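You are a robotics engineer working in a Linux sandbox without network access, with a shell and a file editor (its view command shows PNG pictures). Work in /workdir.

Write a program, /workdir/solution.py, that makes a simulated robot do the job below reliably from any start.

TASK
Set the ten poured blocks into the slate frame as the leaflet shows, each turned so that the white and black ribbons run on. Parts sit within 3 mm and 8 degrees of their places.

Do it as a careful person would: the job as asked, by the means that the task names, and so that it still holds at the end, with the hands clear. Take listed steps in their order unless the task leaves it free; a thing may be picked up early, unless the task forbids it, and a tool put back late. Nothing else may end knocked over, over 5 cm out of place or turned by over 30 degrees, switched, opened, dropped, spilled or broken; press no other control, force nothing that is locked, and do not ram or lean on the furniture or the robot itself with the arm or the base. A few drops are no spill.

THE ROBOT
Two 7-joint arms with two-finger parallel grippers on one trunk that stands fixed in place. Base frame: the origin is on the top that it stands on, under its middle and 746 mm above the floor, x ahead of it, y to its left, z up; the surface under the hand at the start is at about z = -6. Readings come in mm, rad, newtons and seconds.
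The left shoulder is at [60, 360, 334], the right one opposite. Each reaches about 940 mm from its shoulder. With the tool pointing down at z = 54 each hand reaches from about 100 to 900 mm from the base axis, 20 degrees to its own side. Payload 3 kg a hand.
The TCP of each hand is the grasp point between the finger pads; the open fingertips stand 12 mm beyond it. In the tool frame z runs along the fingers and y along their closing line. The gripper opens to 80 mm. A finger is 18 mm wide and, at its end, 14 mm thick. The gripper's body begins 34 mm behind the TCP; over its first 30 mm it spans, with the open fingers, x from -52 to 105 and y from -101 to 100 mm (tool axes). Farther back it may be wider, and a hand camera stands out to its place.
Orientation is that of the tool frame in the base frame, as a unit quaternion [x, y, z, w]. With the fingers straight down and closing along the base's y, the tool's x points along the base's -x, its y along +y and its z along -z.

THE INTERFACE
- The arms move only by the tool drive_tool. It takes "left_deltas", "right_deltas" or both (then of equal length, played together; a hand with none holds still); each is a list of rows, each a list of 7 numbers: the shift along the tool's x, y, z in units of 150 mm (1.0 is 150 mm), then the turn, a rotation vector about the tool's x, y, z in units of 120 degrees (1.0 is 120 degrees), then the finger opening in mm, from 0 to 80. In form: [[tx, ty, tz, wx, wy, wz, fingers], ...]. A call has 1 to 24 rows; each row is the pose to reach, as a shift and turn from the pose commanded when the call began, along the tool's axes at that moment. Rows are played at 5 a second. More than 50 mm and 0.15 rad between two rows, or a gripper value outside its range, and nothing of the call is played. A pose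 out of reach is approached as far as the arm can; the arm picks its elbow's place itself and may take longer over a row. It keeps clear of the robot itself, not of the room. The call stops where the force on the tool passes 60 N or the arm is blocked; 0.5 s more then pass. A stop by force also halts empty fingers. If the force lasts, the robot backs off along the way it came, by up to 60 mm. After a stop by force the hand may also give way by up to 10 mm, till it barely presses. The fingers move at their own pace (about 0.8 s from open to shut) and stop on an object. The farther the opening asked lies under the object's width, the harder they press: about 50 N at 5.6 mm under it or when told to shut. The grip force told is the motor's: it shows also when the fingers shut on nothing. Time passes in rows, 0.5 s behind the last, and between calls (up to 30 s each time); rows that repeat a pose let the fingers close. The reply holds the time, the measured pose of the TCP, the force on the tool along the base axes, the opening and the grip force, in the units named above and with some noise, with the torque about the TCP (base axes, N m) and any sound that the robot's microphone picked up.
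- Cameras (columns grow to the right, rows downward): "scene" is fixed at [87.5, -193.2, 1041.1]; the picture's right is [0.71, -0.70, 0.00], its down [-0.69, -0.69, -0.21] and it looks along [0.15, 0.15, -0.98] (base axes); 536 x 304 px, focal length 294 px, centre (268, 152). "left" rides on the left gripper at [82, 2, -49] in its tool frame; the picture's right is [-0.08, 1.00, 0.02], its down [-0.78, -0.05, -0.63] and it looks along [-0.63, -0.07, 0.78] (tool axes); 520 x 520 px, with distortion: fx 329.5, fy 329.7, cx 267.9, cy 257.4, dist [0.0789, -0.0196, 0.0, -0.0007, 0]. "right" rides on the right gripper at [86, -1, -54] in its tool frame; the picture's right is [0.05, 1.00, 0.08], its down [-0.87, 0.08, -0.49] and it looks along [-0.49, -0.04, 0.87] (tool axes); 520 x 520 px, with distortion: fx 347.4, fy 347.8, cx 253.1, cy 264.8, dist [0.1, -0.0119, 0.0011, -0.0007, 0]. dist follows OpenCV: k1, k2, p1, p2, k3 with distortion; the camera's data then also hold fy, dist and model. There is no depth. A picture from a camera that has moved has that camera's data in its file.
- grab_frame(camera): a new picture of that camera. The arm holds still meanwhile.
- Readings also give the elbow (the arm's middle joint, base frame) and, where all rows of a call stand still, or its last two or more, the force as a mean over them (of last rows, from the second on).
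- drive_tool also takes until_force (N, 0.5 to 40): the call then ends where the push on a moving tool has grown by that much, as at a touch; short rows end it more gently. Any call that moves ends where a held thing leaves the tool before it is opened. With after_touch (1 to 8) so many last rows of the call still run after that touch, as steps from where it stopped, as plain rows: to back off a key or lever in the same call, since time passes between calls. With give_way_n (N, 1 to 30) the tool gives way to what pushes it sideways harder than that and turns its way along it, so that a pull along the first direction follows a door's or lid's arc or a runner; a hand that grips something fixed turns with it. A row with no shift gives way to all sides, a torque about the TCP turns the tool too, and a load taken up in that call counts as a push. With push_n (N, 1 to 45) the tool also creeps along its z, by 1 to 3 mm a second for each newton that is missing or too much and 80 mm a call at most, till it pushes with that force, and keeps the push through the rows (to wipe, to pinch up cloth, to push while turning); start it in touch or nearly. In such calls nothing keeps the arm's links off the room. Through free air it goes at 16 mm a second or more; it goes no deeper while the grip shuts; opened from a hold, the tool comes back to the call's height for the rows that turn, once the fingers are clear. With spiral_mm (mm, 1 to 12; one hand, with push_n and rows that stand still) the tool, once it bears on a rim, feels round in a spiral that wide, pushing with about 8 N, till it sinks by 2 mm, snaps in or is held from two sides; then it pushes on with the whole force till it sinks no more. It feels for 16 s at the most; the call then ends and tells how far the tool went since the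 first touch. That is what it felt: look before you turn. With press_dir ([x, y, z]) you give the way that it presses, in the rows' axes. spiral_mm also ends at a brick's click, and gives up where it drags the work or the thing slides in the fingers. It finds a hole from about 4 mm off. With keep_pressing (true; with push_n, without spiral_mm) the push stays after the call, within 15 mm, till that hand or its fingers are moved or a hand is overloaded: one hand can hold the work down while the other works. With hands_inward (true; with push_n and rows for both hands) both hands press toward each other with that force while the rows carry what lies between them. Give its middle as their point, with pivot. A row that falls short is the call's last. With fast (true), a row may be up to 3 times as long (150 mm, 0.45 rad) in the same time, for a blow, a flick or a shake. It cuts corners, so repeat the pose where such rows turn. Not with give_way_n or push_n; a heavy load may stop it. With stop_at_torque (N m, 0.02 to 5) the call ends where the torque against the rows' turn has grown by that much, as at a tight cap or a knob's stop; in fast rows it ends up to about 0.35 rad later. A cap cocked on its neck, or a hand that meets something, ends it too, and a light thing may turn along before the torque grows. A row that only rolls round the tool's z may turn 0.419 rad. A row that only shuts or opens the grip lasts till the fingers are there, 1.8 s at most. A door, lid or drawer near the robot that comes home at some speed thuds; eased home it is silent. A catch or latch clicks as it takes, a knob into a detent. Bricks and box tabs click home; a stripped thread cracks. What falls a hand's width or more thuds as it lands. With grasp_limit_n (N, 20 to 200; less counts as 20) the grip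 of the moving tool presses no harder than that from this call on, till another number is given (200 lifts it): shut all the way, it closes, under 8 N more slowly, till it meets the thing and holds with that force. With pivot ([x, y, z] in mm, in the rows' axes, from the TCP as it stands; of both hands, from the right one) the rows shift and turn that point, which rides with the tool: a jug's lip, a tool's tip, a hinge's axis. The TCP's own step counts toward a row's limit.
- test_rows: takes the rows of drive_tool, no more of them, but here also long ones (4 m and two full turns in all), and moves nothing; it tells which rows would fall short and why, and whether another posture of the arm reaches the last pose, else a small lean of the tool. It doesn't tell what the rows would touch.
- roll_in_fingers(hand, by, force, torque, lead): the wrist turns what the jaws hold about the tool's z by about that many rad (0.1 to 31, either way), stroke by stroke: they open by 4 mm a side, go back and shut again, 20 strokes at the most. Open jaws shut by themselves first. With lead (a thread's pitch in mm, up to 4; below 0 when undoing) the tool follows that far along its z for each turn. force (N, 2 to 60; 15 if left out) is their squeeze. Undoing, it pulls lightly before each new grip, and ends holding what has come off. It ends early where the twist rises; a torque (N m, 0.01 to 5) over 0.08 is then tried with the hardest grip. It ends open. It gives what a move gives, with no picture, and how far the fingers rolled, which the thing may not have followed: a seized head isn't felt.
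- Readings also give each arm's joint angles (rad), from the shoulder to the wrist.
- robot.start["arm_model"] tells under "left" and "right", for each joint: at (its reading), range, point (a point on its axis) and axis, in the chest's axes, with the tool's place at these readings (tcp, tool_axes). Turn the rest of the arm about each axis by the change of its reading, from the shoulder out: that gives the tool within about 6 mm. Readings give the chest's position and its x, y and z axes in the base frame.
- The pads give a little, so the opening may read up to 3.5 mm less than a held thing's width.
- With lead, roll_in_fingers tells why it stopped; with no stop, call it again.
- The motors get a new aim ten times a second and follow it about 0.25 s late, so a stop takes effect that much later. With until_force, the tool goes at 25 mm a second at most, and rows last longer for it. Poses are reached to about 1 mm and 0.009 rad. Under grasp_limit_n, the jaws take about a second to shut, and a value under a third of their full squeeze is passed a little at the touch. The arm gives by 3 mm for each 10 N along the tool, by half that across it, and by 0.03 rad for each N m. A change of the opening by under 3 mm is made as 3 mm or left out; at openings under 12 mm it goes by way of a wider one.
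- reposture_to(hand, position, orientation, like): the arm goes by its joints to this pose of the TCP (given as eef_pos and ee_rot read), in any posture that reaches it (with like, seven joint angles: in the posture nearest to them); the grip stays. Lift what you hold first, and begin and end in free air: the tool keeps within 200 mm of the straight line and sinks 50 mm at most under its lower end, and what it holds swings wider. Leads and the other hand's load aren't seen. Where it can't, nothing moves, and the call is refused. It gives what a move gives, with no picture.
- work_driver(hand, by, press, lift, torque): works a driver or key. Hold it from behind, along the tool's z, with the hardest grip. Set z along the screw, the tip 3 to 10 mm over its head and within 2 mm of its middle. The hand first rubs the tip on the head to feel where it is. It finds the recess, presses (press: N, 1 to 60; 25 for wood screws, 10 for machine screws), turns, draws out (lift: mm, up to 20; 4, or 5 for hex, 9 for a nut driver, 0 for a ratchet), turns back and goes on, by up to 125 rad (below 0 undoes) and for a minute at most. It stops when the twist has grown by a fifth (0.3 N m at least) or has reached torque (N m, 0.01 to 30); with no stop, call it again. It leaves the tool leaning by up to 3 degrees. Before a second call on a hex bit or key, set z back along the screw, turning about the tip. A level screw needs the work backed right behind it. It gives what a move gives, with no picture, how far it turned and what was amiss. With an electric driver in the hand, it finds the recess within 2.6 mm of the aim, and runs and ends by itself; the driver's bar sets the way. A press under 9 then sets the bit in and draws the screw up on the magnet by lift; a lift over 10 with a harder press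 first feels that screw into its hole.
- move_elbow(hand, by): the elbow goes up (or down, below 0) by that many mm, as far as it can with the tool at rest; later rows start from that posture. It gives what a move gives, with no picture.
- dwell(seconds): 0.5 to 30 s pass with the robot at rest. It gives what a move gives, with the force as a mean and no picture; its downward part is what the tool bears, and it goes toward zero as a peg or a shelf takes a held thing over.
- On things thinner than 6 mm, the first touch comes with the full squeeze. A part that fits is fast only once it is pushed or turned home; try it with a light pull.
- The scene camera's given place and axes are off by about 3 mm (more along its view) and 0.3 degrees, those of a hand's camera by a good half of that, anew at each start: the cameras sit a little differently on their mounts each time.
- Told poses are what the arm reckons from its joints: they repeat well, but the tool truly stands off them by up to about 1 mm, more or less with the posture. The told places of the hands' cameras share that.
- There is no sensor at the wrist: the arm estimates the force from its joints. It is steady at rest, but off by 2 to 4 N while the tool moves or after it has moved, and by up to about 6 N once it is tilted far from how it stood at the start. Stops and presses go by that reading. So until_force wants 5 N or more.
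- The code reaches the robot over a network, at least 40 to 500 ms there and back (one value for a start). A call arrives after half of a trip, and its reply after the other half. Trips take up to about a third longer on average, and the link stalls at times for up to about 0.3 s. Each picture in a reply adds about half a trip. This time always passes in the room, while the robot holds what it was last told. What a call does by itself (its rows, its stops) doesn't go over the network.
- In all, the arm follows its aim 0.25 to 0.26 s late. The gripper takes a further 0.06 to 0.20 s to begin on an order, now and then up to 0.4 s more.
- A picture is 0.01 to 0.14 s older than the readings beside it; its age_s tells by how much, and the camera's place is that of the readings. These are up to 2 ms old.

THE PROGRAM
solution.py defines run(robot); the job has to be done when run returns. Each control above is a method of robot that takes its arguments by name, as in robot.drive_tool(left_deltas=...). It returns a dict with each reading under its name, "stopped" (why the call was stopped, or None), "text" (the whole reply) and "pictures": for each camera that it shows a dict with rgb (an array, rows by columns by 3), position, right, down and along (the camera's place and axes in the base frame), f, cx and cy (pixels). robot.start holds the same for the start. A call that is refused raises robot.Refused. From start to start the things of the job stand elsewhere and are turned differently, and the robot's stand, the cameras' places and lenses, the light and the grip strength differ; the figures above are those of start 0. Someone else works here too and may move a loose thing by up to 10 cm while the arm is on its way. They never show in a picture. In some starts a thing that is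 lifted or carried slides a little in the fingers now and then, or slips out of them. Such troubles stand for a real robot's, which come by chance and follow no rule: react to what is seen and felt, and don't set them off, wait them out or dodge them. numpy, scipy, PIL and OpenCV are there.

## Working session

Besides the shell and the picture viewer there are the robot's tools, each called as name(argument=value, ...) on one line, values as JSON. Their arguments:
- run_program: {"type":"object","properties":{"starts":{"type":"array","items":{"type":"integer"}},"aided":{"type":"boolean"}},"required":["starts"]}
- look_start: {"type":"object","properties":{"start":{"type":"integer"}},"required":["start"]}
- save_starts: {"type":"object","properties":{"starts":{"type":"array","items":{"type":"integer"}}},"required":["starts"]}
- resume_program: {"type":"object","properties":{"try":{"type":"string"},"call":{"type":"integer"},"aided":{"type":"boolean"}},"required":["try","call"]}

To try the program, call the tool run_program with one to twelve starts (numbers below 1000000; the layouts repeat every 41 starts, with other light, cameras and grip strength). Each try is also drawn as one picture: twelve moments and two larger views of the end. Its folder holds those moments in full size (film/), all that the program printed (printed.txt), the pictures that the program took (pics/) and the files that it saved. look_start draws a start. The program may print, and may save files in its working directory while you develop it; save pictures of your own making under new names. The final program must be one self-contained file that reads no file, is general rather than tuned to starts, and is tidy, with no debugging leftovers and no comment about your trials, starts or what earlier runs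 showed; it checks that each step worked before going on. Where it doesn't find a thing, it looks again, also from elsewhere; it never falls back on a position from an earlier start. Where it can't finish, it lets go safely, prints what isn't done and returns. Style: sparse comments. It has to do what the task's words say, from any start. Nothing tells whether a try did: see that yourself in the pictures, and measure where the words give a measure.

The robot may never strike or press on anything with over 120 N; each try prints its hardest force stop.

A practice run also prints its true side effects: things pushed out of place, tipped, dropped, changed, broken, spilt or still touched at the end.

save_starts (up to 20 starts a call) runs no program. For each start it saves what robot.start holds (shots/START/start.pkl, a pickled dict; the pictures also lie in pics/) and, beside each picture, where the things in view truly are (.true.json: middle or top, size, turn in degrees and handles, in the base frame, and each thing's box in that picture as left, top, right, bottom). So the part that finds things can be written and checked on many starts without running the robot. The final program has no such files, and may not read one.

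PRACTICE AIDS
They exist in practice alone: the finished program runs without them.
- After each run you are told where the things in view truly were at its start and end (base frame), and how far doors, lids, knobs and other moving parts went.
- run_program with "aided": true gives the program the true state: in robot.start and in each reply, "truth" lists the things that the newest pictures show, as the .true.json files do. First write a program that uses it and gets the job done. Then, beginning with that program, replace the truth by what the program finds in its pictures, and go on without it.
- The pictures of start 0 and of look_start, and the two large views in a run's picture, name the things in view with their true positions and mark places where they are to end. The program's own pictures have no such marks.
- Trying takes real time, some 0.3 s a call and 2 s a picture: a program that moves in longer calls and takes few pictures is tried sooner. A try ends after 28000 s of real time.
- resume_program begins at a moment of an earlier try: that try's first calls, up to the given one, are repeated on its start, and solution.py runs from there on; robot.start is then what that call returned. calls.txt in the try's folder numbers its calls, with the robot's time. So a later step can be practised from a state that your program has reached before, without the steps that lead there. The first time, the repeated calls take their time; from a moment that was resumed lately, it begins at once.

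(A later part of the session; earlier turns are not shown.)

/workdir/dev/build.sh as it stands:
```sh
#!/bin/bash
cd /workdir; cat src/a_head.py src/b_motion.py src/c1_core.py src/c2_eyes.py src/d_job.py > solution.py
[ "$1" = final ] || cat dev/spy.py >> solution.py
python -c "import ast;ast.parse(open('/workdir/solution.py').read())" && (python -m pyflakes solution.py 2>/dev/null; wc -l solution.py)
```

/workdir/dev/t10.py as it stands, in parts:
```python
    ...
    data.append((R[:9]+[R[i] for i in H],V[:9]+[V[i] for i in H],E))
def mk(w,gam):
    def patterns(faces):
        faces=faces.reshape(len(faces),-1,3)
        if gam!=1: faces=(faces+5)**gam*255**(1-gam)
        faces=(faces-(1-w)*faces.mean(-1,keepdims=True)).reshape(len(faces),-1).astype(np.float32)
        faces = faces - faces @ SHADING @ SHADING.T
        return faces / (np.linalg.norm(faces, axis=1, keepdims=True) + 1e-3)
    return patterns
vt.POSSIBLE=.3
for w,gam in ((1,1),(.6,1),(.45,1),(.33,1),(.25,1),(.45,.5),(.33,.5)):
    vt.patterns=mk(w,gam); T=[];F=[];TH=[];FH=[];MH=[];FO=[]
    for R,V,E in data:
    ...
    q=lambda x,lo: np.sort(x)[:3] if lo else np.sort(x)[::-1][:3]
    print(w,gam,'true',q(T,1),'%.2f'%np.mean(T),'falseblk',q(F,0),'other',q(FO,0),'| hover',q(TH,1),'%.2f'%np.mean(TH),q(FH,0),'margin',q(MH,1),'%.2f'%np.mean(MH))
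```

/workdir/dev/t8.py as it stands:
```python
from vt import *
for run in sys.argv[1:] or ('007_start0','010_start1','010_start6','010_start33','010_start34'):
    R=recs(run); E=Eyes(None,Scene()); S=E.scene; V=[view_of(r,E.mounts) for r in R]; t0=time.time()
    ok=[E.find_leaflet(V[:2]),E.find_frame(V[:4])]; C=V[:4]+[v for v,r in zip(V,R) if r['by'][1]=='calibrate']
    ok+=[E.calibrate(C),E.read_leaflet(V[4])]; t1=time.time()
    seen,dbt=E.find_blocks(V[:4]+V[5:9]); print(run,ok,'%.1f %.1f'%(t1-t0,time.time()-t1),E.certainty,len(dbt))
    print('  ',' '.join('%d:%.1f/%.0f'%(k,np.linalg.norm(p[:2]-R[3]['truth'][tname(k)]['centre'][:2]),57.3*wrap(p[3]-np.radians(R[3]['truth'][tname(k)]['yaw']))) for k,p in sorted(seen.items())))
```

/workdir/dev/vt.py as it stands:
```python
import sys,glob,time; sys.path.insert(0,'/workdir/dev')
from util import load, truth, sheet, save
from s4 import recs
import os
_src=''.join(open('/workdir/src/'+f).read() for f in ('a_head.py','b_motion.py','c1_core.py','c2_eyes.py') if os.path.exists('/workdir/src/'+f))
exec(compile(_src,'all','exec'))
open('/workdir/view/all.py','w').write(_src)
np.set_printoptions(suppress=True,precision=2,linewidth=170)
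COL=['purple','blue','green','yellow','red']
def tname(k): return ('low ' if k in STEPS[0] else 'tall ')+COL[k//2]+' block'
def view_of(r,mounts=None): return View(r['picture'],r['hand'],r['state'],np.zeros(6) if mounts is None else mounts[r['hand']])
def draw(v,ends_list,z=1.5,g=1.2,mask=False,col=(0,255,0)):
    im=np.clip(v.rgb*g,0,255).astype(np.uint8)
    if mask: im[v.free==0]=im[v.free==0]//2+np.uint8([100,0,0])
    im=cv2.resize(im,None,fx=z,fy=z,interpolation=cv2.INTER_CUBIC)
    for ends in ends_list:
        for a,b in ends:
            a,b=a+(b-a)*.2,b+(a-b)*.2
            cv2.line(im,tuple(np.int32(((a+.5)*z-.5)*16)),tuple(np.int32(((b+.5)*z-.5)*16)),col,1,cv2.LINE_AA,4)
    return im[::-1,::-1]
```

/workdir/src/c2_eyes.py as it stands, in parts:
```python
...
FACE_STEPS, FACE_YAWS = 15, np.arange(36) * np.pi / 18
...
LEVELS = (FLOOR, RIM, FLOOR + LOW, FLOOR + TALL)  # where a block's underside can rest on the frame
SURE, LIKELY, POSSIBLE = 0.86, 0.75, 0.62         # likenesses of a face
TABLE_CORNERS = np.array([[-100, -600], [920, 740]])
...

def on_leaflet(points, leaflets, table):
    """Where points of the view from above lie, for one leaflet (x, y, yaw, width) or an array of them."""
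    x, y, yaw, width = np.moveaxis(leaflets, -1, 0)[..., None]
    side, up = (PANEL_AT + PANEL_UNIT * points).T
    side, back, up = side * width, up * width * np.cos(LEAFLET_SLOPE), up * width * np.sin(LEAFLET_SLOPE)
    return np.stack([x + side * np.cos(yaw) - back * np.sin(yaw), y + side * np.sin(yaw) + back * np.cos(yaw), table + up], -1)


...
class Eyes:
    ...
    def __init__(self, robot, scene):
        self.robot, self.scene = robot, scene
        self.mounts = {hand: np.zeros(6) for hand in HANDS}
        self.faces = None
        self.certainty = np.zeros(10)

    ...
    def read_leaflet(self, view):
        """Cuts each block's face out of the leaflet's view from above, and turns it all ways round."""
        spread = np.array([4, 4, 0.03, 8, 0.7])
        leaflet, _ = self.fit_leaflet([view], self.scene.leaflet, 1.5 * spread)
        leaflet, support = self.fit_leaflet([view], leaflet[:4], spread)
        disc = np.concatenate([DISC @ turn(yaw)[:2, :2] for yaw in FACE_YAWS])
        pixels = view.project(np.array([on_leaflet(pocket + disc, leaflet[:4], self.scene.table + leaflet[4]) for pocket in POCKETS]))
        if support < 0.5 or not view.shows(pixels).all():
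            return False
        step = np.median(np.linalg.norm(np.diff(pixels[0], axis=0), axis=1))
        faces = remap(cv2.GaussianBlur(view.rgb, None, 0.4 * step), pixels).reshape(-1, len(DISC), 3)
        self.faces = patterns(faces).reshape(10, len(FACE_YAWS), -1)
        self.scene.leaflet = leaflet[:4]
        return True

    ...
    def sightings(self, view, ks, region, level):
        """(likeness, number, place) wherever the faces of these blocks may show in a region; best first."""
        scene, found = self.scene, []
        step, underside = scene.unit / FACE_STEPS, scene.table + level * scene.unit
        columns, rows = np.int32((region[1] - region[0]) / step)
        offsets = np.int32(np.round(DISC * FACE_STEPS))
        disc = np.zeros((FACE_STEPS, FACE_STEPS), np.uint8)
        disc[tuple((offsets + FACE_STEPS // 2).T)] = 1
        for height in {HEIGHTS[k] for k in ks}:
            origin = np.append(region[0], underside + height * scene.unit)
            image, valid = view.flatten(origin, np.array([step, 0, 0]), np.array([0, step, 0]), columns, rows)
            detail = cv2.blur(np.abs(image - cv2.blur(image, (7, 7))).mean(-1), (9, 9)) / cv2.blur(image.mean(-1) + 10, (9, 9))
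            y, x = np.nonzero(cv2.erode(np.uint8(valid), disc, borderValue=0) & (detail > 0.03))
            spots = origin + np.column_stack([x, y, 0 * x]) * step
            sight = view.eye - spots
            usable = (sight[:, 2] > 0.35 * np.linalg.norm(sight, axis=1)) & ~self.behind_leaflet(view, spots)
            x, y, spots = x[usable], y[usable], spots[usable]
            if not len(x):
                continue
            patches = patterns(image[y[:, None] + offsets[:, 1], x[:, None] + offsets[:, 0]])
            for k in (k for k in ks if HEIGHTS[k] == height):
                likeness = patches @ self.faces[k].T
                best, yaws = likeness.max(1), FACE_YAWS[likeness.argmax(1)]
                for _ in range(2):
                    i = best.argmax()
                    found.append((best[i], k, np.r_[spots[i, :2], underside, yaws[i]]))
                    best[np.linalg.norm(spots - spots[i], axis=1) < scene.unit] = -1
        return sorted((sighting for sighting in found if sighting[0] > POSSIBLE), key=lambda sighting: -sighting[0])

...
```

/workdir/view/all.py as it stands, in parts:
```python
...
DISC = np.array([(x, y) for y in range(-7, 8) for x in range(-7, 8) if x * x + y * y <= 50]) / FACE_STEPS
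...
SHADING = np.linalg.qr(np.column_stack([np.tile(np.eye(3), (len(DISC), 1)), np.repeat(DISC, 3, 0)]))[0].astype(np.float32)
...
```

```bash
cd /workdir/dev && python - <<'EOF'
s=open('t10.py').read()
s=s.replace("def mk(w,gam):","def mk(w,gam,f):").replace("""        faces = faces - faces @ SHADING @ SHADING.T
""","""        m=faces.reshape(len(faces),-1,3).mean(1); m=(m-m.mean(1,keepdims=True))*f*len(DISC)**.5
        faces = np.hstack([faces - faces @ SHADING @ SHADING.T,m])
""").replace("for w,gam in ((1,1),(.6,1),(.45,1),(.33,1),(.25,1),(.45,.5),(.33,.5)):","for w,gam,f in ((.45,.5,.3),(.45,.5,.5),(.45,.5,.75),(.45,.5,1),(.6,.5,.5),(.6,.5,.75),(.6,.5,1),(.8,.5,1),(.6,.01,.75)):").replace("mk(w,gam);","mk(w,gam,f);").replace("print(w,gam,","print(w,gam,f,")
open('t10.py','w').write(s)
EOF
python t10.py
```

```text
0.45 0.5 0.3 true [0.79 0.87 0.88] 0.92 falseblk [0.87 0.85 0.84] other [0.78 0.76 0.75] | hover [0.6  0.79 0.82] 0.89 [0.8  0.79 0.78] margin [-0.04  0.08  0.1 ] 0.22
0.45 0.5 0.5 true [0.79 0.87 0.87] 0.93 falseblk [0.91 0.89 0.89] other [0.85 0.84 0.84] | hover [0.61 0.81 0.82] 0.91 [0.86 0.86 0.84] margin [-0.12  0.04  0.04] 0.14
0.45 0.5 0.75 true [0.8  0.86 0.87] 0.93 falseblk [0.95 0.93 0.93] other [0.91 0.91 0.9 ] | hover [0.65 0.83 0.84] 0.92 [0.91 0.91 0.9 ] margin [-0.18 -0.04 -0.03] 0.07
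0.45 0.5 1 true [0.81 0.86 0.86] 0.94 falseblk [0.96 0.96 0.95] other [0.95 0.94 0.94] | hover [0.68 0.83 0.85] 0.93 [0.94 0.94 0.94] margin [-0.21 -0.09 -0.06] 0.03
0.6 0.5 0.5 true [0.78 0.87 0.87] 0.93 falseblk [0.9  0.88 0.87] other [0.85 0.83 0.82] | hover [0.61 0.8  0.81] 0.90 [0.84 0.83 0.83] margin [-0.12  0.04  0.07] 0.15
0.6 0.5 0.75 true [0.79 0.87 0.87] 0.93 falseblk [0.93 0.92 0.92] other [0.9  0.89 0.89] | hover [0.63 0.81 0.82] 0.92 [0.89 0.89 0.89] margin [-0.18 -0.03 -0.03] 0.09
0.6 0.5 1 true [0.8  0.86 0.86] 0.94 falseblk [0.95 0.95 0.95] other [0.94 0.93 0.93] | hover [0.66 0.82 0.85] 0.92 [0.93 0.93 0.92] margin [-0.21 -0.08 -0.06] 0.04
0.8 0.5 1 true [0.79 0.86 0.87] 0.94 falseblk [0.94 0.93 0.93] other [0.92 0.91 0.91] | hover [0.63 0.81 0.83] 0.92 [0.91 0.9  0.9 ] margin [-0.2  -0.06 -0.06] 0.06
0.6 0.01 0.75 true [0.76 0.86 0.87] 0.92 falseblk [0.91 0.91 0.9 ] other [0.9  0.88 0.88] | hover [0.61 0.81 0.82] 0.90 [0.86 0.86 0.86] margin [-0.21 -0.01 -0.01] 0.09
```

```bash
cd /workdir && python - <<'EOF'
p='src/c2_eyes.py'; s=open(p).read()
a=s.index("def patterns("); b=s.index("def on_leaflet(")
s=s[:a]+'''def describe(faces):
    """Each face's pattern, as a unit vector free of shading in which colour counts most, and its tint."""
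    faces = np.sqrt(faces + 5)
    mean = faces.mean(1)
    patterns = (faces - 0.55 * faces.mean(2, keepdims=True)).reshape(len(faces), -1)
    patterns -= patterns @ SHADING @ SHADING.T
    return patterns / (np.linalg.norm(patterns, axis=1, keepdims=True) + 1e-3), mean / mean.mean(1, keepdims=True) - 1


'''+s[b:]
s=s.replace("        self.faces = patterns(faces).reshape(10, len(FACE_YAWS), -1)\n","        self.patterns, self.tints = (part.reshape(10, len(FACE_YAWS), -1) for part in describe(faces))\n")
s=s.replace("        self.faces = None\n","        self.patterns = self.tints = None\n")
s=s.replace("patches = patterns(image[","patterns, tints = describe(image[")
s=s.replace("""                likeness = patches @ self.faces[k].T
                best, yaws = likeness.max(1), FACE_YAWS[likeness.argmax(1)]
""","""                likeness, tint = patterns @ self.patterns[k].T, self.tints[k, 0]
                best = likeness.max(1) * np.clip(0.7 + tints @ tint / (tint @ tint), 0, 1)
                yaws = FACE_YAWS[likeness.argmax(1)]
""")
open(p,'w').write(s)
s=open('dev/t10.py').read()
a=s.index("def mk("); b=s.index("vt.POSSIBLE")
s=s[:a]+s[b:]
import re
s=re.sub(r"for w,gam,f in .*","for w,gam,f in ((0,0,0),):",s).replace("vt.patterns=mk(w,gam,f); ","")
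open('dev/t10.py','w').write(s)
EOF
cd dev; python t10.py; python t8.py
```

```text
0 0 0 true [0.73 0.86 0.87] 0.90 falseblk [0.82 0.81 0.79] other [0.76 0.73 0.7 ] | hover [0.59 0.77 0.8 ] 0.88 [0.74 0.74 0.72] margin [0.06 0.11 0.13] 0.27
007_start0 [np.True_, np.True_, True, True] 3.3 2.6 [0.92 0.88 0.94 0.94 0.94 0.91 0.94 0.93 0.87 0.92] 0
   0:2.1/2 1:1.6/1 2:0.6/-0 3:0.9/0 4:0.9/-0 5:1.3/1 6:0.7/-1 7:1.3/1 8:1.0/1 9:0.7/-2
010_start1 [np.True_, np.True_, True, True] 3.7 2.2 [0.   0.87 0.92 0.91 0.92 0.91 0.9  0.88 0.92 0.93] 3
   1:0.8/2 2:0.9/0 3:1.8/-2 4:1.3/-2 5:0.9/1 6:0.4/1 7:0.5/1 8:1.4/-1 9:0.8/0
010_start6 [np.True_, np.True_, True, True] 4.5 2.1 [0.94 0.87 0.93 0.92 0.88 0.89 0.89 0.88 0.94 0.92] 0
   0:1.0/1 1:0.6/1 2:2.6/-2 3:1.8/1 4:0.7/2 5:1.0/1 6:1.8/3 7:0.3/-0 8:0.6/1 9:0.8/-1
010_start33 [np.True_, np.True_, True, True] 4.0 2.1 [0.91 0.87 0.95 0.   0.88 0.97 0.91 0.87 0.88 0.91] 3
   0:1.1/-1 1:0.2/2 2:1.1/-1 4:0.7/0 5:0.6/0 6:1.5/-2 7:1.5/-1 8:1.4/-2 9:0.4/2
010_start34 [np.True_, np.True_, True, True] 3.1 1.9 [0.92 0.91 0.88 0.93 0.9  0.96 0.87 0.88 0.92 0.86] 0
   0:0.4/0 1:0.4/-0 2:0.6/-0 3:0.3/0 4:1.0/-1 5:0.6/-1 6:0.5/-0 7:1.1/1 8:0.7/1 9:0.2/0
```

```bash
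cd /workdir && sed -i 's/SURE, LIKELY, POSSIBLE = 0.86, 0.75, 0.62 /SURE, LIKELY, POSSIBLE = 0.85, 0.77, 0.57 /' src/c2_eyes.py && dev/build.sh
```

```text
1567 solution.py
```

run_program(starts=[0,1], aided=true)

```text
start 0: the program ran to its end; ended at 454 s after 319 calls; force stops 0; side effects: none; picture: runs/014_start0/film.png
truly, at the start (base frame, mm): slate frame middle [359.0, 7.0, 2.0], turned -96.0 degrees; low purple block middle [353.0, 318.0, 2.0], turned -106.0 degrees; tall purple block middle [86.0, -169.0, 9.0], turned 106.0 degrees; tall blue block middle [495.0, 5.0, 9.0], turned -135.0 degrees; low blue block middle [237.0, -7.0, 2.0], turned 143.0 degrees; low green block middle [241.0, 128.0, 2.0], turned 9.0 degrees; tall green block middle [449.0, 333.0, 9.0], turned -112.0 degrees; tall yellow block middle [174.0, -270.0, 9.0], turned -21.0 degrees; low yellow block middle [413.0, -225.0, 2.0], turned -139.0 degrees; low red block middle [145.0, -51.0, 2.0], turned -16.0 degrees; tall red block middle [175.0, 262.0, 9.0], turned 53.0 degrees; leaflet middle [640.0, -27.0, 132.0], turned -95.0 degrees
truly, at the end (base frame, mm): slate frame middle [360.0, 7.0, 2.0], turned -95.0 degrees; low purple block middle [400.0, 105.0, 12.0], turned -95.0 degrees; tall purple block middle [350.0, 109.0, 19.0], turned -95.0 degrees; tall blue block middle [395.0, 54.0, 19.0], turned -95.0 degrees; low blue block middle [346.0, 59.0, 12.0], turned -94.0 degrees; low green block middle [391.0, 5.0, 12.0], turned -95.0 degrees; tall green block middle [341.0, 9.0, 19.0], turned -94.0 degrees; tall yellow block middle [388.0, -47.0, 19.0], turned -95.0 degrees; low yellow block middle [337.0, -41.0, 12.0], turned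 -95.0 degrees; low red block middle [383.0, -96.0, 12.0], turned -95.0 degrees; tall red block middle [332.0, -92.0, 19.0], turned -95.0 degrees
Setback: the right hand fell short: out of reach
All ten blocks sit in the frame as the leaflet shows.
t 454 cpu 25 pics 56

start 1: the program ran to its end; ended at 606 s after 388 calls; force stops 0; side effects: none; picture: runs/014_start1/film.png
truly, at the start (base frame, mm): slate frame middle [316.0, 31.0, -1.0], turned -92.0 degrees; low purple block middle [104.0, -243.0, -1.0], turned -137.0 degrees; tall purple block middle [191.0, -230.0, 6.0], turned -164.0 degrees; tall blue block middle [206.0, -395.0, 6.0], turned 44.0 degrees; low blue block middle [304.0, 367.0, -1.0], turned 11.0 degrees; low green block middle [394.0, -236.0, -1.0], turned 7.0 degrees; tall green block middle [193.0, 138.0, 6.0], turned -57.0 degrees; tall yellow block middle [355.0, 273.0, 6.0], turned 129.0 degrees; low yellow block middle [51.0, 216.0, -1.0], turned -153.0 degrees; low red block middle [186.0, -33.0, -1.0], turned 86.0 degrees; tall red block middle [93.0, 31.0, 6.0], turned -124.0 degrees; leaflet middle [573.0, 37.0, 131.0], turned -84.0 degrees
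truly, at the end (base frame, mm): slate frame middle [316.0, 31.0, -1.0], turned -92.0 degrees; low purple block middle [354.0, 134.0, 10.0], turned -92.0 degrees; tall purple block middle [301.0, 135.0, 17.0], turned -93.0 degrees; tall blue block middle [352.0, 82.0, 17.0], turned -92.0 degrees; low blue block middle [300.0, 83.0, 10.0], turned -92.0 degrees; low green block middle [349.0, 29.0, 10.0], turned -92.0 degrees; tall green block middle [298.0, 32.0, 17.0], turned -92.0 degrees; tall yellow block middle [347.0, -22.0, 17.0], turned -92.0 degrees; low yellow block middle [295.0, -21.0, 10.0], turned -93.0 degrees; low red block middle [345.0, -75.0, 10.0], turned -92.0 degrees; tall red block middle [293.0, -73.0, 17.0], turned -93.0 degrees
Setback: the left hand fell short: out of reach
Setback: the left hand fell short: out of reach
All ten blocks sit in the frame as the leaflet shows.
t 606 cpu 32 pics 69
```

```bash
cd /workdir && cut -c1-260 runs/014_start0/log.txt | head -60; echo; grep -h '!!' runs/014_start*/log.txt | cut -c1-600
```

```text
   7.3 find_leaflet [[v0 v1]] -> True S[0.66 0.37 0.36 0.37 0.23 0.30] [539.21 -21.04  -1.66 436.17]
  10.2 find_frame [[v0 v1 v2 v3]] -> True S[0.32 0.24 0.25 0.46 0.38 0.26 0.26 0.81] [360.15   5.21 264.34 -10.72  43.28] err[ 1.15 -1.79  0.32]
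  39.7 calibrate [[v0 v1 v2 v3 v4 v5 v6 v7 v8 v9 v10 v11]] -> True S[0.91 0.91 0.93 0.94 0.91 0.91 0.92 0.92] [358.81   7.07 264.52  -7.01  43.11] err[-0.19  0.07  0.5 ][array([ 0.54, -0.38,  0.15, -1.15, -0.22, -1.19]), array([-0.38,  1.49,  3.09,  1.58, -2.3
  44.5 read_leaflet [v12] -> True S[0.70 0.70] 
  44.5 find_blocks [[v0 v1 v2 v3 v4 v5 v6 v7 v8 v9 v10 v11]] ->  S[0.64 0.65 0.79 0.79 0.62 0.64 0.76 0.76] [0.91 0.88 0.94 0.94 0.92 0.93 0.95 0.92 0.91 0.9 ] missing []
  50.6 agreed  -> T(59 left [2, 0, 0, False] 57 False)  
  57.0 find_blocks [[v13] False] ->  S[0.62 0.63] [0.91 0.88 0.94 0.94 0.92 0.93 0.95 0.92 0.91 0.9 ] missing []
  57.0 locate_block [v13 8] -> True S[0.62 0.63] [145.32 -51.7   -7.01  -0.27]err[ 0.32 -0.7  -0.59  0.45] tilt0
  63.2 pick [8 T(59 left [2, 0, 0, False] 57 False)] -> True  
  66.4 locate_load [v14 L(8 [ 0.28  0.09 10.38] [-0.04 -0.24 -0.19])] -> True S[0.72 0.71 0.71 0.71] err[ 0.17 -0.13  0.42 -0.24] tilt1
  66.4 track_frame [[v14]] -> True S[0.78 0.78] [358.89   7.86 264.62  -6.48  43.11] err[-0.11  0.86  0.6 ]
  73.0 press_home [left [381.01 -95.4   22.41   1.47   0.  ]] -> 1.49  [ 0.69 -0.1   1.49  0.01 -0.  ][-1.6, -1.9, 0.3]
  75.4 find_blocks [[v15] True] ->  S[0.62 0.68 0.43 0.43 0.54 0.56] [0.91 0.88 0.94 0.94 0.92 0.93 0.95 0.92 0.91 0.9 ] missing []
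  75.4 locate_block [v15 8] -> True S[0.62 0.68 0.43 0.43 0.54 0.56] [382.01 -93.69   2.28  -1.66]err[ 0.01  2.31 -1.29 -0.01] tilt0
  75.4 track_frame [[v15]] -> True S[0.79 0.79] [359.9    7.35 264.92  -6.85  43.11] err[ 0.9   0.35 -0.1 ]
  75.4 confirm [8 left] -> None  
  83.3 agreed  -> T(19 right [1, 0, 0, False] 57 False)  
  86.6 find_blocks [[v16] False] ->  S[0.66 0.67] [0.91 0.88 0.94 0.94 0.92 0.93 0.95 0.93 0.91 0.9 ] missing []
  86.6 locate_block [v16 7] -> True S[0.66 0.67] [ 413.2  -225.73   -6.83   -2.42]err[ 0.2  -0.73 -0.41  0.36] tilt0
  92.9 pick [7 T(19 right [1, 0, 0, False] 57 False)] -> True  
  94.9 locate_load [v17 L(7 [ 1.21 -0.   10.74] [0.5  1.46 0.5 ])] -> True S[0.59 0.60 0.65 0.67] err[-0.27  0.15  1.27 -0.54] tilt0
  94.9 track_frame [[v17]] -> True S[0.77 0.77] [359.95   7.44 264.99  -6.79  43.11] err[ 0.95  0.44 -0.03]
 100.7 press_home [right [337.65 -41.31  22.49  -0.08  -0.03]] -> 6.81  [-0.65  0.21  6.81 -0.   -0.  ][-1.8, -0.4, 1.9]
 101.7 locate_load [v18 L(7 [ 1.64 -0.22 10.4 ] [0.58 1.52 0.6 ])] -> True S[0.66 0.66 0.66 0.66] err[-1.18 -0.52  1.66 -0.2 ] tilt2
 101.7 track_frame [[v18]] -> True S[0.77 0.77] [359.65   7.13 264.97  -6.73  43.11] err[ 0.65  0.13 -0.05]
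 107.4 press_home [right [337.77 -41.43  22.22  -0.08  -0.03]] -> 7.28  [-0.67 -0.07  7.28 -0.   -0.  ][-2.2, 0.8, 1.8]
 108.4 locate_load [v19 L(7 [ 1.5   0.04 10.74] [0.58 1.46 0.59])] -> True S[0.66 0.66 0.66 0.66] err[-1.44  0.18  1.33 -0.07] tilt2
 108.4 track_frame [[v19]] -> True S[0.76 0.76] [359.88   7.34 265.    -6.81  43.11] err[ 0.88  0.34 -0.02]
 115.6 press_home [right [337.87 -41.47  22.48  -0.08  -0.03]] -> 2.12  [-0.37  0.17  2.12 -0.   -0.  ][0.7, 2.2, 2.0]
 118.0 find_blocks [[v20] True] ->  S[0.71 0.71 0.41 0.44 0.59 0.65] [0.91 0.88 0.94 0.94 0.92 0.93 0.95 0.93 0.91 0.9 ] missing []
 118.0 locate_block [v20 7] -> True S[0.71 0.71 0.41 0.44 0.59 0.65] [336.54 -41.4    4.59  -1.65]err[-0.46 -0.4   1.02  0.45] tilt0
 118.0 track_frame [[v20]] -> True S[0.76 0.76] [360.37   7.13 265.22  -6.88  43.11] err[0.37 0.13 0.2 ]
 118.0 confirm [7 right] -> None  
 122.6 agreed  -> T(32 right [1, 0, 0, False] 57 False)  
 127.8 find_blocks [[v21] False] ->  S[0.61 0.61] [0.91 0.88 0.94 0.94 0.92 0.93 0.95 0.93 0.91 0.9 ] missing []
 127.8 locate_block [v21 4] -> True S[0.61 0.61] [240.76 127.77  -6.43   0.16]err[-0.24 -0.23 -0.    0.21] tilt0
 134.5 pick [4 T(32 right [1, 0, 0, False] 57 False)] -> True  
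 138.2 locate_load [v22 L(4 [ 0.39  0.34 11.43] [ 0.09 -0.18  0.13])] -> True S[0.52 0.51 0.51 0.50] err[ 0.08  0.62 -0.43  0.29] tilt0
 138.2 track_frame [[v22]] -> True S[0.82 0.82] [360.16   7.19 265.14  -6.68  43.11] err[0.16 0.19 0.12]
 143.6 press_home [right [392.09   4.12  23.26  -0.08   0.  ]] -> 0.44  [0.11 0.58 0.44 0.01 0.  ][0.1, 1.0, 0.9]
 146.2 find_blocks [[v23] True] ->  S[0.61 0.62 0.64 0.70 0.59 0.59 0.60 0.49] [0.91 0.88 0.94 0.94 0.92 0.93 0.95 0.93 0.91 0.9 ] missing []
 146.2 locate_block [v23 4] -> True S[0.61 0.62 0.64 0.70 0.59 0.59 0.60 0.49] [391.26   4.5    4.32  -1.65]err[ 0.26 -0.5   0.75  0.65] tilt0
 146.2 track_frame [[v23]] -> True S[0.84 0.84] [360.35   6.9  265.14  -6.74  43.11] err[ 0.35 -0.1   0.12]
 146.2 confirm [4 right] -> None  
 151.1 agreed  -> T(32 left [1, 0, 0, False] 57 False)  
 155.0 find_blocks [[v24] False] ->  S[0.65 0.64] [0.91 0.88 0.94 0.94 0.92 0.93 0.95 0.93 0.91 0.9 ] missing []
 155.0 locate_block [v24 3] -> True S[0.65 0.64] [237.32  -7.16  -6.19   2.49]err[ 0.32 -0.16  0.24 -0.42] tilt0
 161.3 pick [3 T(32 left [1, 0, 0, False] 57 False)] -> True  
 165.7 locate_load [v25 L(3 [-0.   -0.1  11.78] [ 0.35 -0.93  0.05])] -> True S[0.63 0.63 0.63 0.61] err[ 0.8  -0.53 -0.28 -0.1 ] tilt1
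 165.7 track_frame [[v25]] -> True S[0.74 0.74] [360.69   6.4  265.16  -6.48  43.11] err[ 0.69 -0.6   0.14]
 170.8 press_home [left [346.36  58.43  23.82  -0.08   0.02]] -> 0.28  [ 0.94 -0.03  0.28  0.   -0.01][-2.8, -0.3, -0.1]
 173.2 find_blocks [[v26] True] ->  S[0.37 0.38 0.46 0.47 0.48 0.48 0.55 0.61] [0.91 0.88 0.94 0.94 0.92 0.93 0.95 0.93 0.91 0.9 ] missing []
 173.2 locate_block [v26 3] -> True S[0.37 0.38 0.46 0.47 0.48 0.48 0.55 0.61] [345.58  58.34   5.34  -1.64]err[-0.42 -0.66  1.77 -0.14] tilt0
 173.2 track_frame [[v26]] -> True S[0.76 0.76] [360.89   6.45 265.2   -6.54  43.11] err[ 0.89 -0.55  0.18]
 173.2 confirm [3 left] -> None  
 177.9 agreed  -> T(27 right [1, 0, 0, False] 57 False)  
 183.0 find_blocks [[v27] False] ->  S[0.70 0.70] [0.89 0.88 0.94 0.94 0.92 0.93 0.95 0.93 0.91 0.9 ] missing []
 183.0 locate_block [v27 0] -> True S[0.70 0.70] [347.36 355.02  -6.78  -1.85]err[  2.36 -11.98  -0.36   0.1 ] tilt0
 183.0 pick [0 T(27 right [1, 0, 0, False] 57 False)] -> False  
 188.8 agreed  -> T(29 right [1, 0, 0, False] 57 False)  

 193.8 !! pick the right hand fell short: out of reach | t: 193.8 ; left_eef_pos: [342.3, 256.9, 522.1] ; left_ee_rot: [0.135, 0.967, 0.047, -0.213] ; left_contact_force: [-0.8, -2.3, -1.5] ; left_moment: [0.01, 0.09, -0.04] ; left_opening: 49.9 ; left_finger_force: 0.1 ; left_joint angles: [0.342, -0.478, 0.007, 2.019, -0.002, 2.04, 0.068] ; left_elbow: [-8.1, 384.0, 652.0] ; right_eef_pos: [344.3, 356.9, 69.9] ; right_ee_rot: [0.138, 0.99, 0.0, -0.003] ; right_contact_force: [-1.5, -1.2, -0.5] ; right_moment: [-0.15, -0.38, -0.11] ; right_opening: 57.0 ; right_finger_force: 0.2 ; right_joint
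 312.9 !! pick the left hand fell short: out of reach | t: 312.9 ; left_eef_pos: [110.9, -227.6, 60.5] ; left_ee_rot: [0.91, 0.353, -0.207, 0.07] ; left_contact_force: [-7.8, 11.1, -9.9] ; left_moment: [0.33, 0.25, -0.52] ; left_opening: 43.4 ; left_finger_force: 43.0 ; left_joint angles: [0.866, 0.637, 0.578, 2.189, 0.316, 0.211, -1.389] ; left_elbow: [183.9, 146.0, 546.8] ; right_eef_pos: [341.7, -462.9, 521.9] ; right_ee_rot: [0.203, 0.955, 0.03, -0.216] ; right_contact_force: [1.7, -1.1, 0.2] ; right_moment: [0.29, -0.01, -0.14] ; right_opening: 51.5 ; right_finger_force: 0.0 ; right_joint
 316.0 !! lower the left hand fell short: out of reach | t: 316.0 ; left_eef_pos: [128.6, -219.9, 73.5] ; left_ee_rot: [0.904, 0.358, -0.211, 0.097] ; left_contact_force: [1.3, 2.2, -3.7] ; left_moment: [-0.24, 0.16, 0.04] ; left_opening: 43.4 ; left_finger_force: 42.6 ; left_joint angles: [0.77, 0.611, 0.646, 2.243, 0.339, 0.155, -1.438] ; left_elbow: [194.0, 160.9, 554.9] ; right_eef_pos: [341.6, -463.0, 521.9] ; right_ee_rot: [0.203, 0.955, 0.03, -0.216] ; right_contact_force: [1.4, -1.3, 0.0] ; right_moment: [0.35, 0.01, -0.2] ; right_opening: 51.5 ; right_finger_force: 0.1 ; right_joint a
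```

View /workdir/runs/014_start1/film.png

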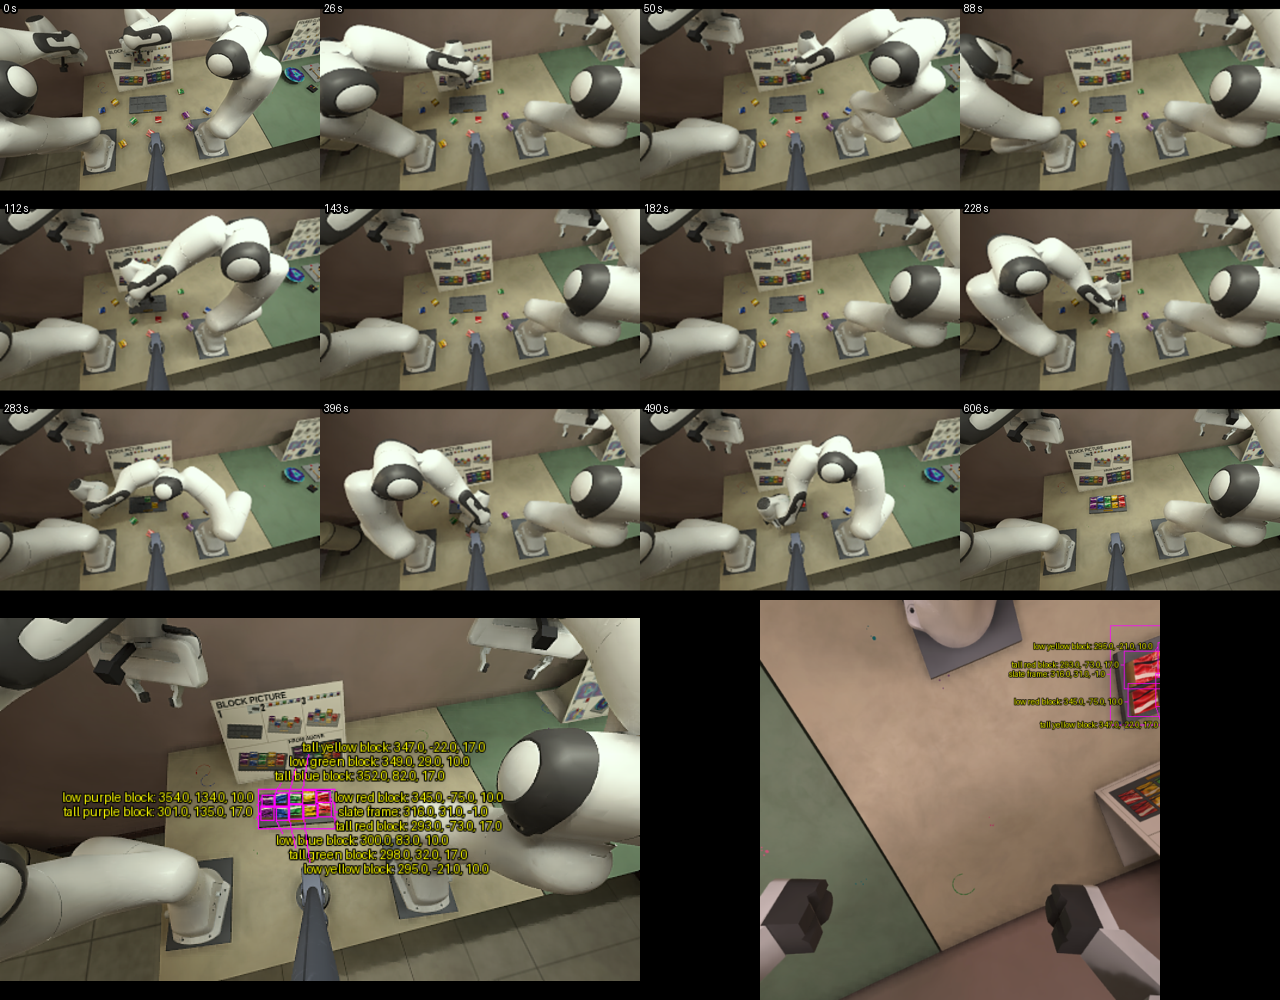

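```bash
cd /workdir && grep -h '!!' runs/014_start*/log.txt | cut -c600-900; sed -n '1,5p' runs/014_start0/calls.txt | cut -c1-300; awk '$0 ~ /19[0-4]\.[0-9]/' runs/014_start0/calls.txt | cut -c1-300 | head; echo; grep -v 'find_blocks\|track_frame' runs/014_start1/log.txt | cut -c1-200 | sed -n '5,200p' | grep -v 'locate_load\|confirm'
```

```text
t angles: [0.857, 1.159, 0.581, 1.056, -0.6, 1.084, 1.703] ; right_elbow: [233.9, -91.0, 396.8] ; right joints allow a turn about the tool's z of: [0.698, -5.411] ; chest position: [0.2, 0.1, 33
t angles: [-0.333, -0.48, -0.012, 2.021, -0.003, 2.04, 0.077] ; right_elbow: [-8.9, -336.9, 652.0] ; left joints allow a turn about the tool's z of: [0.349, -1.047] ; chest position: [0.1, 0.1,
angles: [-0.333, -0.482, -0.012, 2.021, -0.003, 2.04, 0.077] ; right_elbow: [-8.9, -336.9, 652.0] ; left joints allow a turn about the tool's z of: [0.524, -1.222] ; chest position: [0.1, 0.1, 3
1 1.4 s drive_tool
2 2.8 s drive_tool
3 2.9 s test_rows
4 4.7 s drive_tool
5 4.8 s test_rows
142 193.8 s drive_tool

 149.8 agreed  -> T(48 left [1, 0, 0, False] 59 False)  
 156.6 locate_block [v26 8] -> True S[0.71 0.70] [185.93 -33.61  -9.7    1.5 ]err[-0.07 -0.61  0.01 -0.2 ] tilt0
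 163.0 pick [8 T(48 left [1, 0, 0, False] 59 False)] -> True  
 175.4 press_home [left [344.11 -74.33  21.43  -0.03  -0.01]] -> 1.07  [ 0.39 -0.47  1.07  0.    0.  ][-0.6, 1.6, -0.9]
 178.0 locate_block [v28 8] -> True S[0.73 0.74] [345.62 -74.39   2.53  -1.6 ]err[0.62 0.61 1.24 0.13] tilt0
 181.6 agreed  -> None  
 181.6 agreed  -> T(77 right [3, -0.35, 0, True] 59 False)  
 189.8 locate_block [v29 7] -> True S[0.70 0.70] [ 52.24 215.39  -8.86  -2.67]err[ 1.24 -0.61  0.86  0.1 ] tilt0
 196.7 pick [7 T(77 right [3, -0.35, 0, True] 59 False)] -> True  
 208.9 lower [[ 300.   -180.     -9.18    4.68]] -> None  
 214.7 agreed  -> T(20 left [0, 0, 0, False] 59 False)  
 218.8 locate_block [v31 7] -> True S[0.70 0.71] [ 300.86 -179.6    -8.44   -1.62]err[ 0.86 -0.6   1.27  0.3 ] tilt0
 225.7 pick [7 T(20 left [0, 0, 0, False] 59 False)] -> True  
 234.8 press_home [left [295.04 -20.11  21.89  -1.61  -0.05]] -> 1.41  [ 0.46 -0.09  1.41 -0.    0.  ][0.4, 3.2, 0.4]
 237.4 locate_block [v33 7] -> True S[0.71 0.71] [295.78 -19.69   2.37  -1.61]err[ 0.78  1.31  1.08 -0.14] tilt0
 242.2 agreed  -> T(30 left [0, 0, 0, False] 59 False)  
 246.3 locate_block [v34 4] -> True S[0.60 0.60] [ 394.01 -235.65   -8.94    0.11]err[ 0.01  0.35  0.78 -0.76] tilt0
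 252.7 pick [4 T(30 left [0, 0, 0, False] 59 False)] -> True  
 262.3 press_home [left [348.67  29.36  21.11  -1.61   0.01]] -> 1.29  [-0.17 -0.46  1.29 -0.   -0.  ][0.2, 1.7, -1.5]
 264.9 locate_block [v36 4] -> True S[0.43 0.44 0.54 0.62 0.57 0.57 0.65 0.65] [349.2   28.29   0.65  -1.62]err[ 1.2  -0.71 -0.64 -1.04] tilt0
 269.8 agreed  -> T(37 right [1, 0, 0, False] 59 False)  
 276.4 locate_block [v37 3] -> True S[0.67 0.66] [304.57 367.26  -9.24   0.19]err[ 0.57  0.26  0.47 -0.32] tilt0
 283.5 pick [3 T(37 right [1, 0, 0, False] 59 False)] -> True  
 293.4 press_home [right [300.65  83.15  21.1   -0.04   0.01]] -> 0.60  [ 0.35  0.05  0.6  -0.    0.  ][1.1, -0.5, -0.4]
 296.0 locate_block [v39 3] -> True S[0.72 0.73 0.49 0.44 0.69 0.75] [298.76  83.36   3.14  -1.6 ]err[-1.24  0.36  1.85  0.55] tilt0
 299.8 agreed  -> None  
 299.8 agreed  -> T(96 left [0, -0.45, -14, True] 59 False)  
 306.2 locate_block [v40 0] -> True S[0.65 0.66] [ 105.13 -243.39   -8.67   -2.38]err[ 1.13 -0.39  1.05  0.44] tilt0
 312.9 !! pick the left hand fell short: out of reach | t: 312.9 ; left_eef_pos: [110.9, -227.6, 60.5] ; left_ee_rot: [0.91, 0.353, -0.207, 0.07] ; left_contact_force: [-7.8, 11.1, -9.9] ; left_moment
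 316.0 !! lower the left hand fell short: out of reach | t: 316.0 ; left_eef_pos: [128.6, -219.9, 73.5] ; left_ee_rot: [0.904, 0.358, -0.211, 0.097] ; left_contact_force: [1.3, 2.2, -3.7] ; left_momen
 324.8 lower [[ 128.6  -219.9    -9.47   -2.38]] -> None  
 324.8 free_hands [] -> []  
 329.0 recover [] -> None  
 329.0 agreed  -> None  
 329.0 agreed  -> T(114 left [3, 0.7, 14, True] 59 False)  
 339.1 locate_block [v43 0] -> True S[0.76 0.77 0.63 0.63] [ 132.8  -215.86   -9.77   -2.42]err[-1.2   0.14 -0.06  0.09] tilt0
 345.8 pick [0 T(114 left [3, 0.7, 14, True] 59 False)] -> True  
 357.0 lower [[ 340.   -200.     -8.06    4.67]] -> None  
 359.8 agreed  -> T(24 left [1, 0, 0, False] 59 False)  
 364.7 locate_block [v45 0] -> True S[0.67 0.66] [ 340.15 -200.59   -8.85   -1.61]err[ 0.15  0.41  0.86 -0.49] tilt0
 372.4 pick [0 T(24 left [1, 0, 0, False] 59 False)] -> True  
 380.9 press_home [left [352.77 134.16  21.3   -0.03   0.01]] -> 1.40  [ 0.73 -0.26  1.4   0.   -0.  ][0.6, 1.5, -0.6]
 383.5 locate_block [v47 0] -> True S[0.57 0.58 0.63 0.71 0.59 0.62 0.59 0.69] [352.69 133.97   3.76  -1.6 ]err[-1.31 -0.03  2.47  0.44] tilt0
 388.3 agreed  -> None  
 388.3 agreed  -> T(80 left [1, 0.7, 0, True] 59 True)  
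 393.9 locate_block [v48 9] -> True S[0.65 0.66] [ 92.65  31.39 -10.18  -2.15]err[-0.35  0.39 -0.16  0.63] tilt0
 400.8 pick [9 T(80 left [1, 0.7, 0, True] 59 True)] -> True  
 411.3 lower [[ 340.   -200.     -9.35    4.67]] -> None  
 414.4 agreed  -> T(19 left [0, 0, 0, False] 59 False)  
 418.6 locate_block [v50 9] -> True S[0.76 0.77] [ 338.97 -200.3    -8.94   -1.6 ]err[ 0.97 -0.3   1.08  0.12] tilt0
 425.5 pick [9 T(19 left [0, 0, 0, False] 59 False)] -> True  
 433.6 press_home [left [293.35 -70.99  33.67  -1.61  -0.04]] -> 1.03  [-0.45 -0.91  1.03 -0.    0.  ][0.3, 1.9, -1.1]
 436.2 locate_block [v52 9] -> True S[0.53 0.53 0.56 0.51 0.56 0.60 0.62 0.62] [293.09 -72.32   1.87  -1.62]err[0.09 0.68 0.89 0.2 ] tilt0
 441.0 agreed  -> T(40 right [3, 0, 0, False] 59 False)  
 447.0 locate_block [v53 6] -> True S[0.68 0.67] [355.72 272.55  -9.76   2.26]err[ 0.72 -0.45  0.26  0.26] tilt0
 454.9 pick [6 T(40 right [3, 0, 0, False] 59 False)] -> True  
 465.4 press_home [right [346.71 -22.52  32.52   3.1   -0.  ]] -> 0.78  [-0.31  0.02  0.78  0.   -0.  ][0.9, -0.2, 0.2]
 468.0 locate_block [v55 6] -> True S[0.63 0.51 0.65 0.69 0.53 0.53 0.63 0.60] [347.55 -22.71   2.04  -1.6 ]err[ 0.55 -0.71  1.06  0.51] tilt0
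 481.5 agreed  -> T(26 right [2, 0, 0, False] 59 False)  
 486.9 locate_block [v56 5] -> True S[0.64 0.64] [192.93 138.26 -10.14  -0.99]err[-0.07  0.26 -0.12  0.32] tilt0
 493.9 pick [5 T(26 right [2, 0, 0, False] 59 False)] -> True  
 505.9 press_home [right [297.41  30.87  31.32   1.53  -0.02]] -> 1.48  [0.19 0.13 1.48 0.   0.  ][0.3, 0.3, -0.2]
 508.5 locate_block [v59 5] -> True S[0.67 0.68 0.72 0.71 0.52 0.54 0.66 0.70] [298.21  31.29   1.61  -1.63]err[ 0.21 -0.71  0.63 -1.15] tilt0
 514.3 agreed  -> None  
 514.3 agreed  -> T(83 right [3, 0.85, 0, True] 59 False)  
 519.4 locate_block [v60 2] -> True S[0.72 0.73 0.49 0.53] [ 207.1  -395.12  -11.18    0.77]err[ 1.1  -0.12 -1.16 -0.09] tilt0
 526.6 pick [2 T(83 right [3, 0.85, 0, True] 59 False)] -> True  
 536.5 lower [[ 340.   -200.     -9.59    6.24]] -> None  
 540.6 agreed  -> T(28 left [0, 0, 0, False] 59 False)  
 544.7 locate_block [v62 2] -> True S[0.68 0.69] [ 340.05 -197.19   -9.     -0.04]err[ 1.05  0.81  1.02 -0.33] tilt0
 551.4 pick [2 T(28 left [0, 0, 0, False] 59 False)] -> True  
 560.6 press_home [left [351.16  81.91  32.28  -1.61   0.  ]] -> 1.22  [0.74 0.19 1.22 0.   0.  ][0.1, 0.8, 0.2]
 563.4 locate_block [v64 2] -> True S[0.57 0.57 0.58 0.62 0.48 0.46 0.49 0.46] [352.26  83.05   2.33  -1.62]err[ 0.26  1.05  1.35 -0.69] tilt0
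 568.3 agreed  -> T(49 left [0, 0, 0, False] 59 False)  
 573.6 locate_block [v65 1] -> True S[0.70 0.70] [ 194.62 -230.51   -9.34   -2.86]err[ 0.62 -0.51  0.68  0.09] tilt0
 580.4 pick [1 T(49 left [0, 0, 0, False] 59 False)] -> True  
 589.5 press_home [left [300.79 135.29  32.34  -1.61   0.01]] -> 1.16  [ 0.71 -0.39  1.16 -0.   -0.  ][0.3, 1.8, 0.0]
 592.2 locate_block [v67 1] -> True S[0.71 0.75 0.66 0.66 0.54 0.54 0.52 0.52] [301.02 136.08   1.74  -1.62]err[0.02 1.08 0.76 0.  ] tilt0
 606.0 inspect [] -> None  {0, 1, 2, 3, 4, 5, 6, 7, 8, 9}
 606.0 work [] -> None  
```

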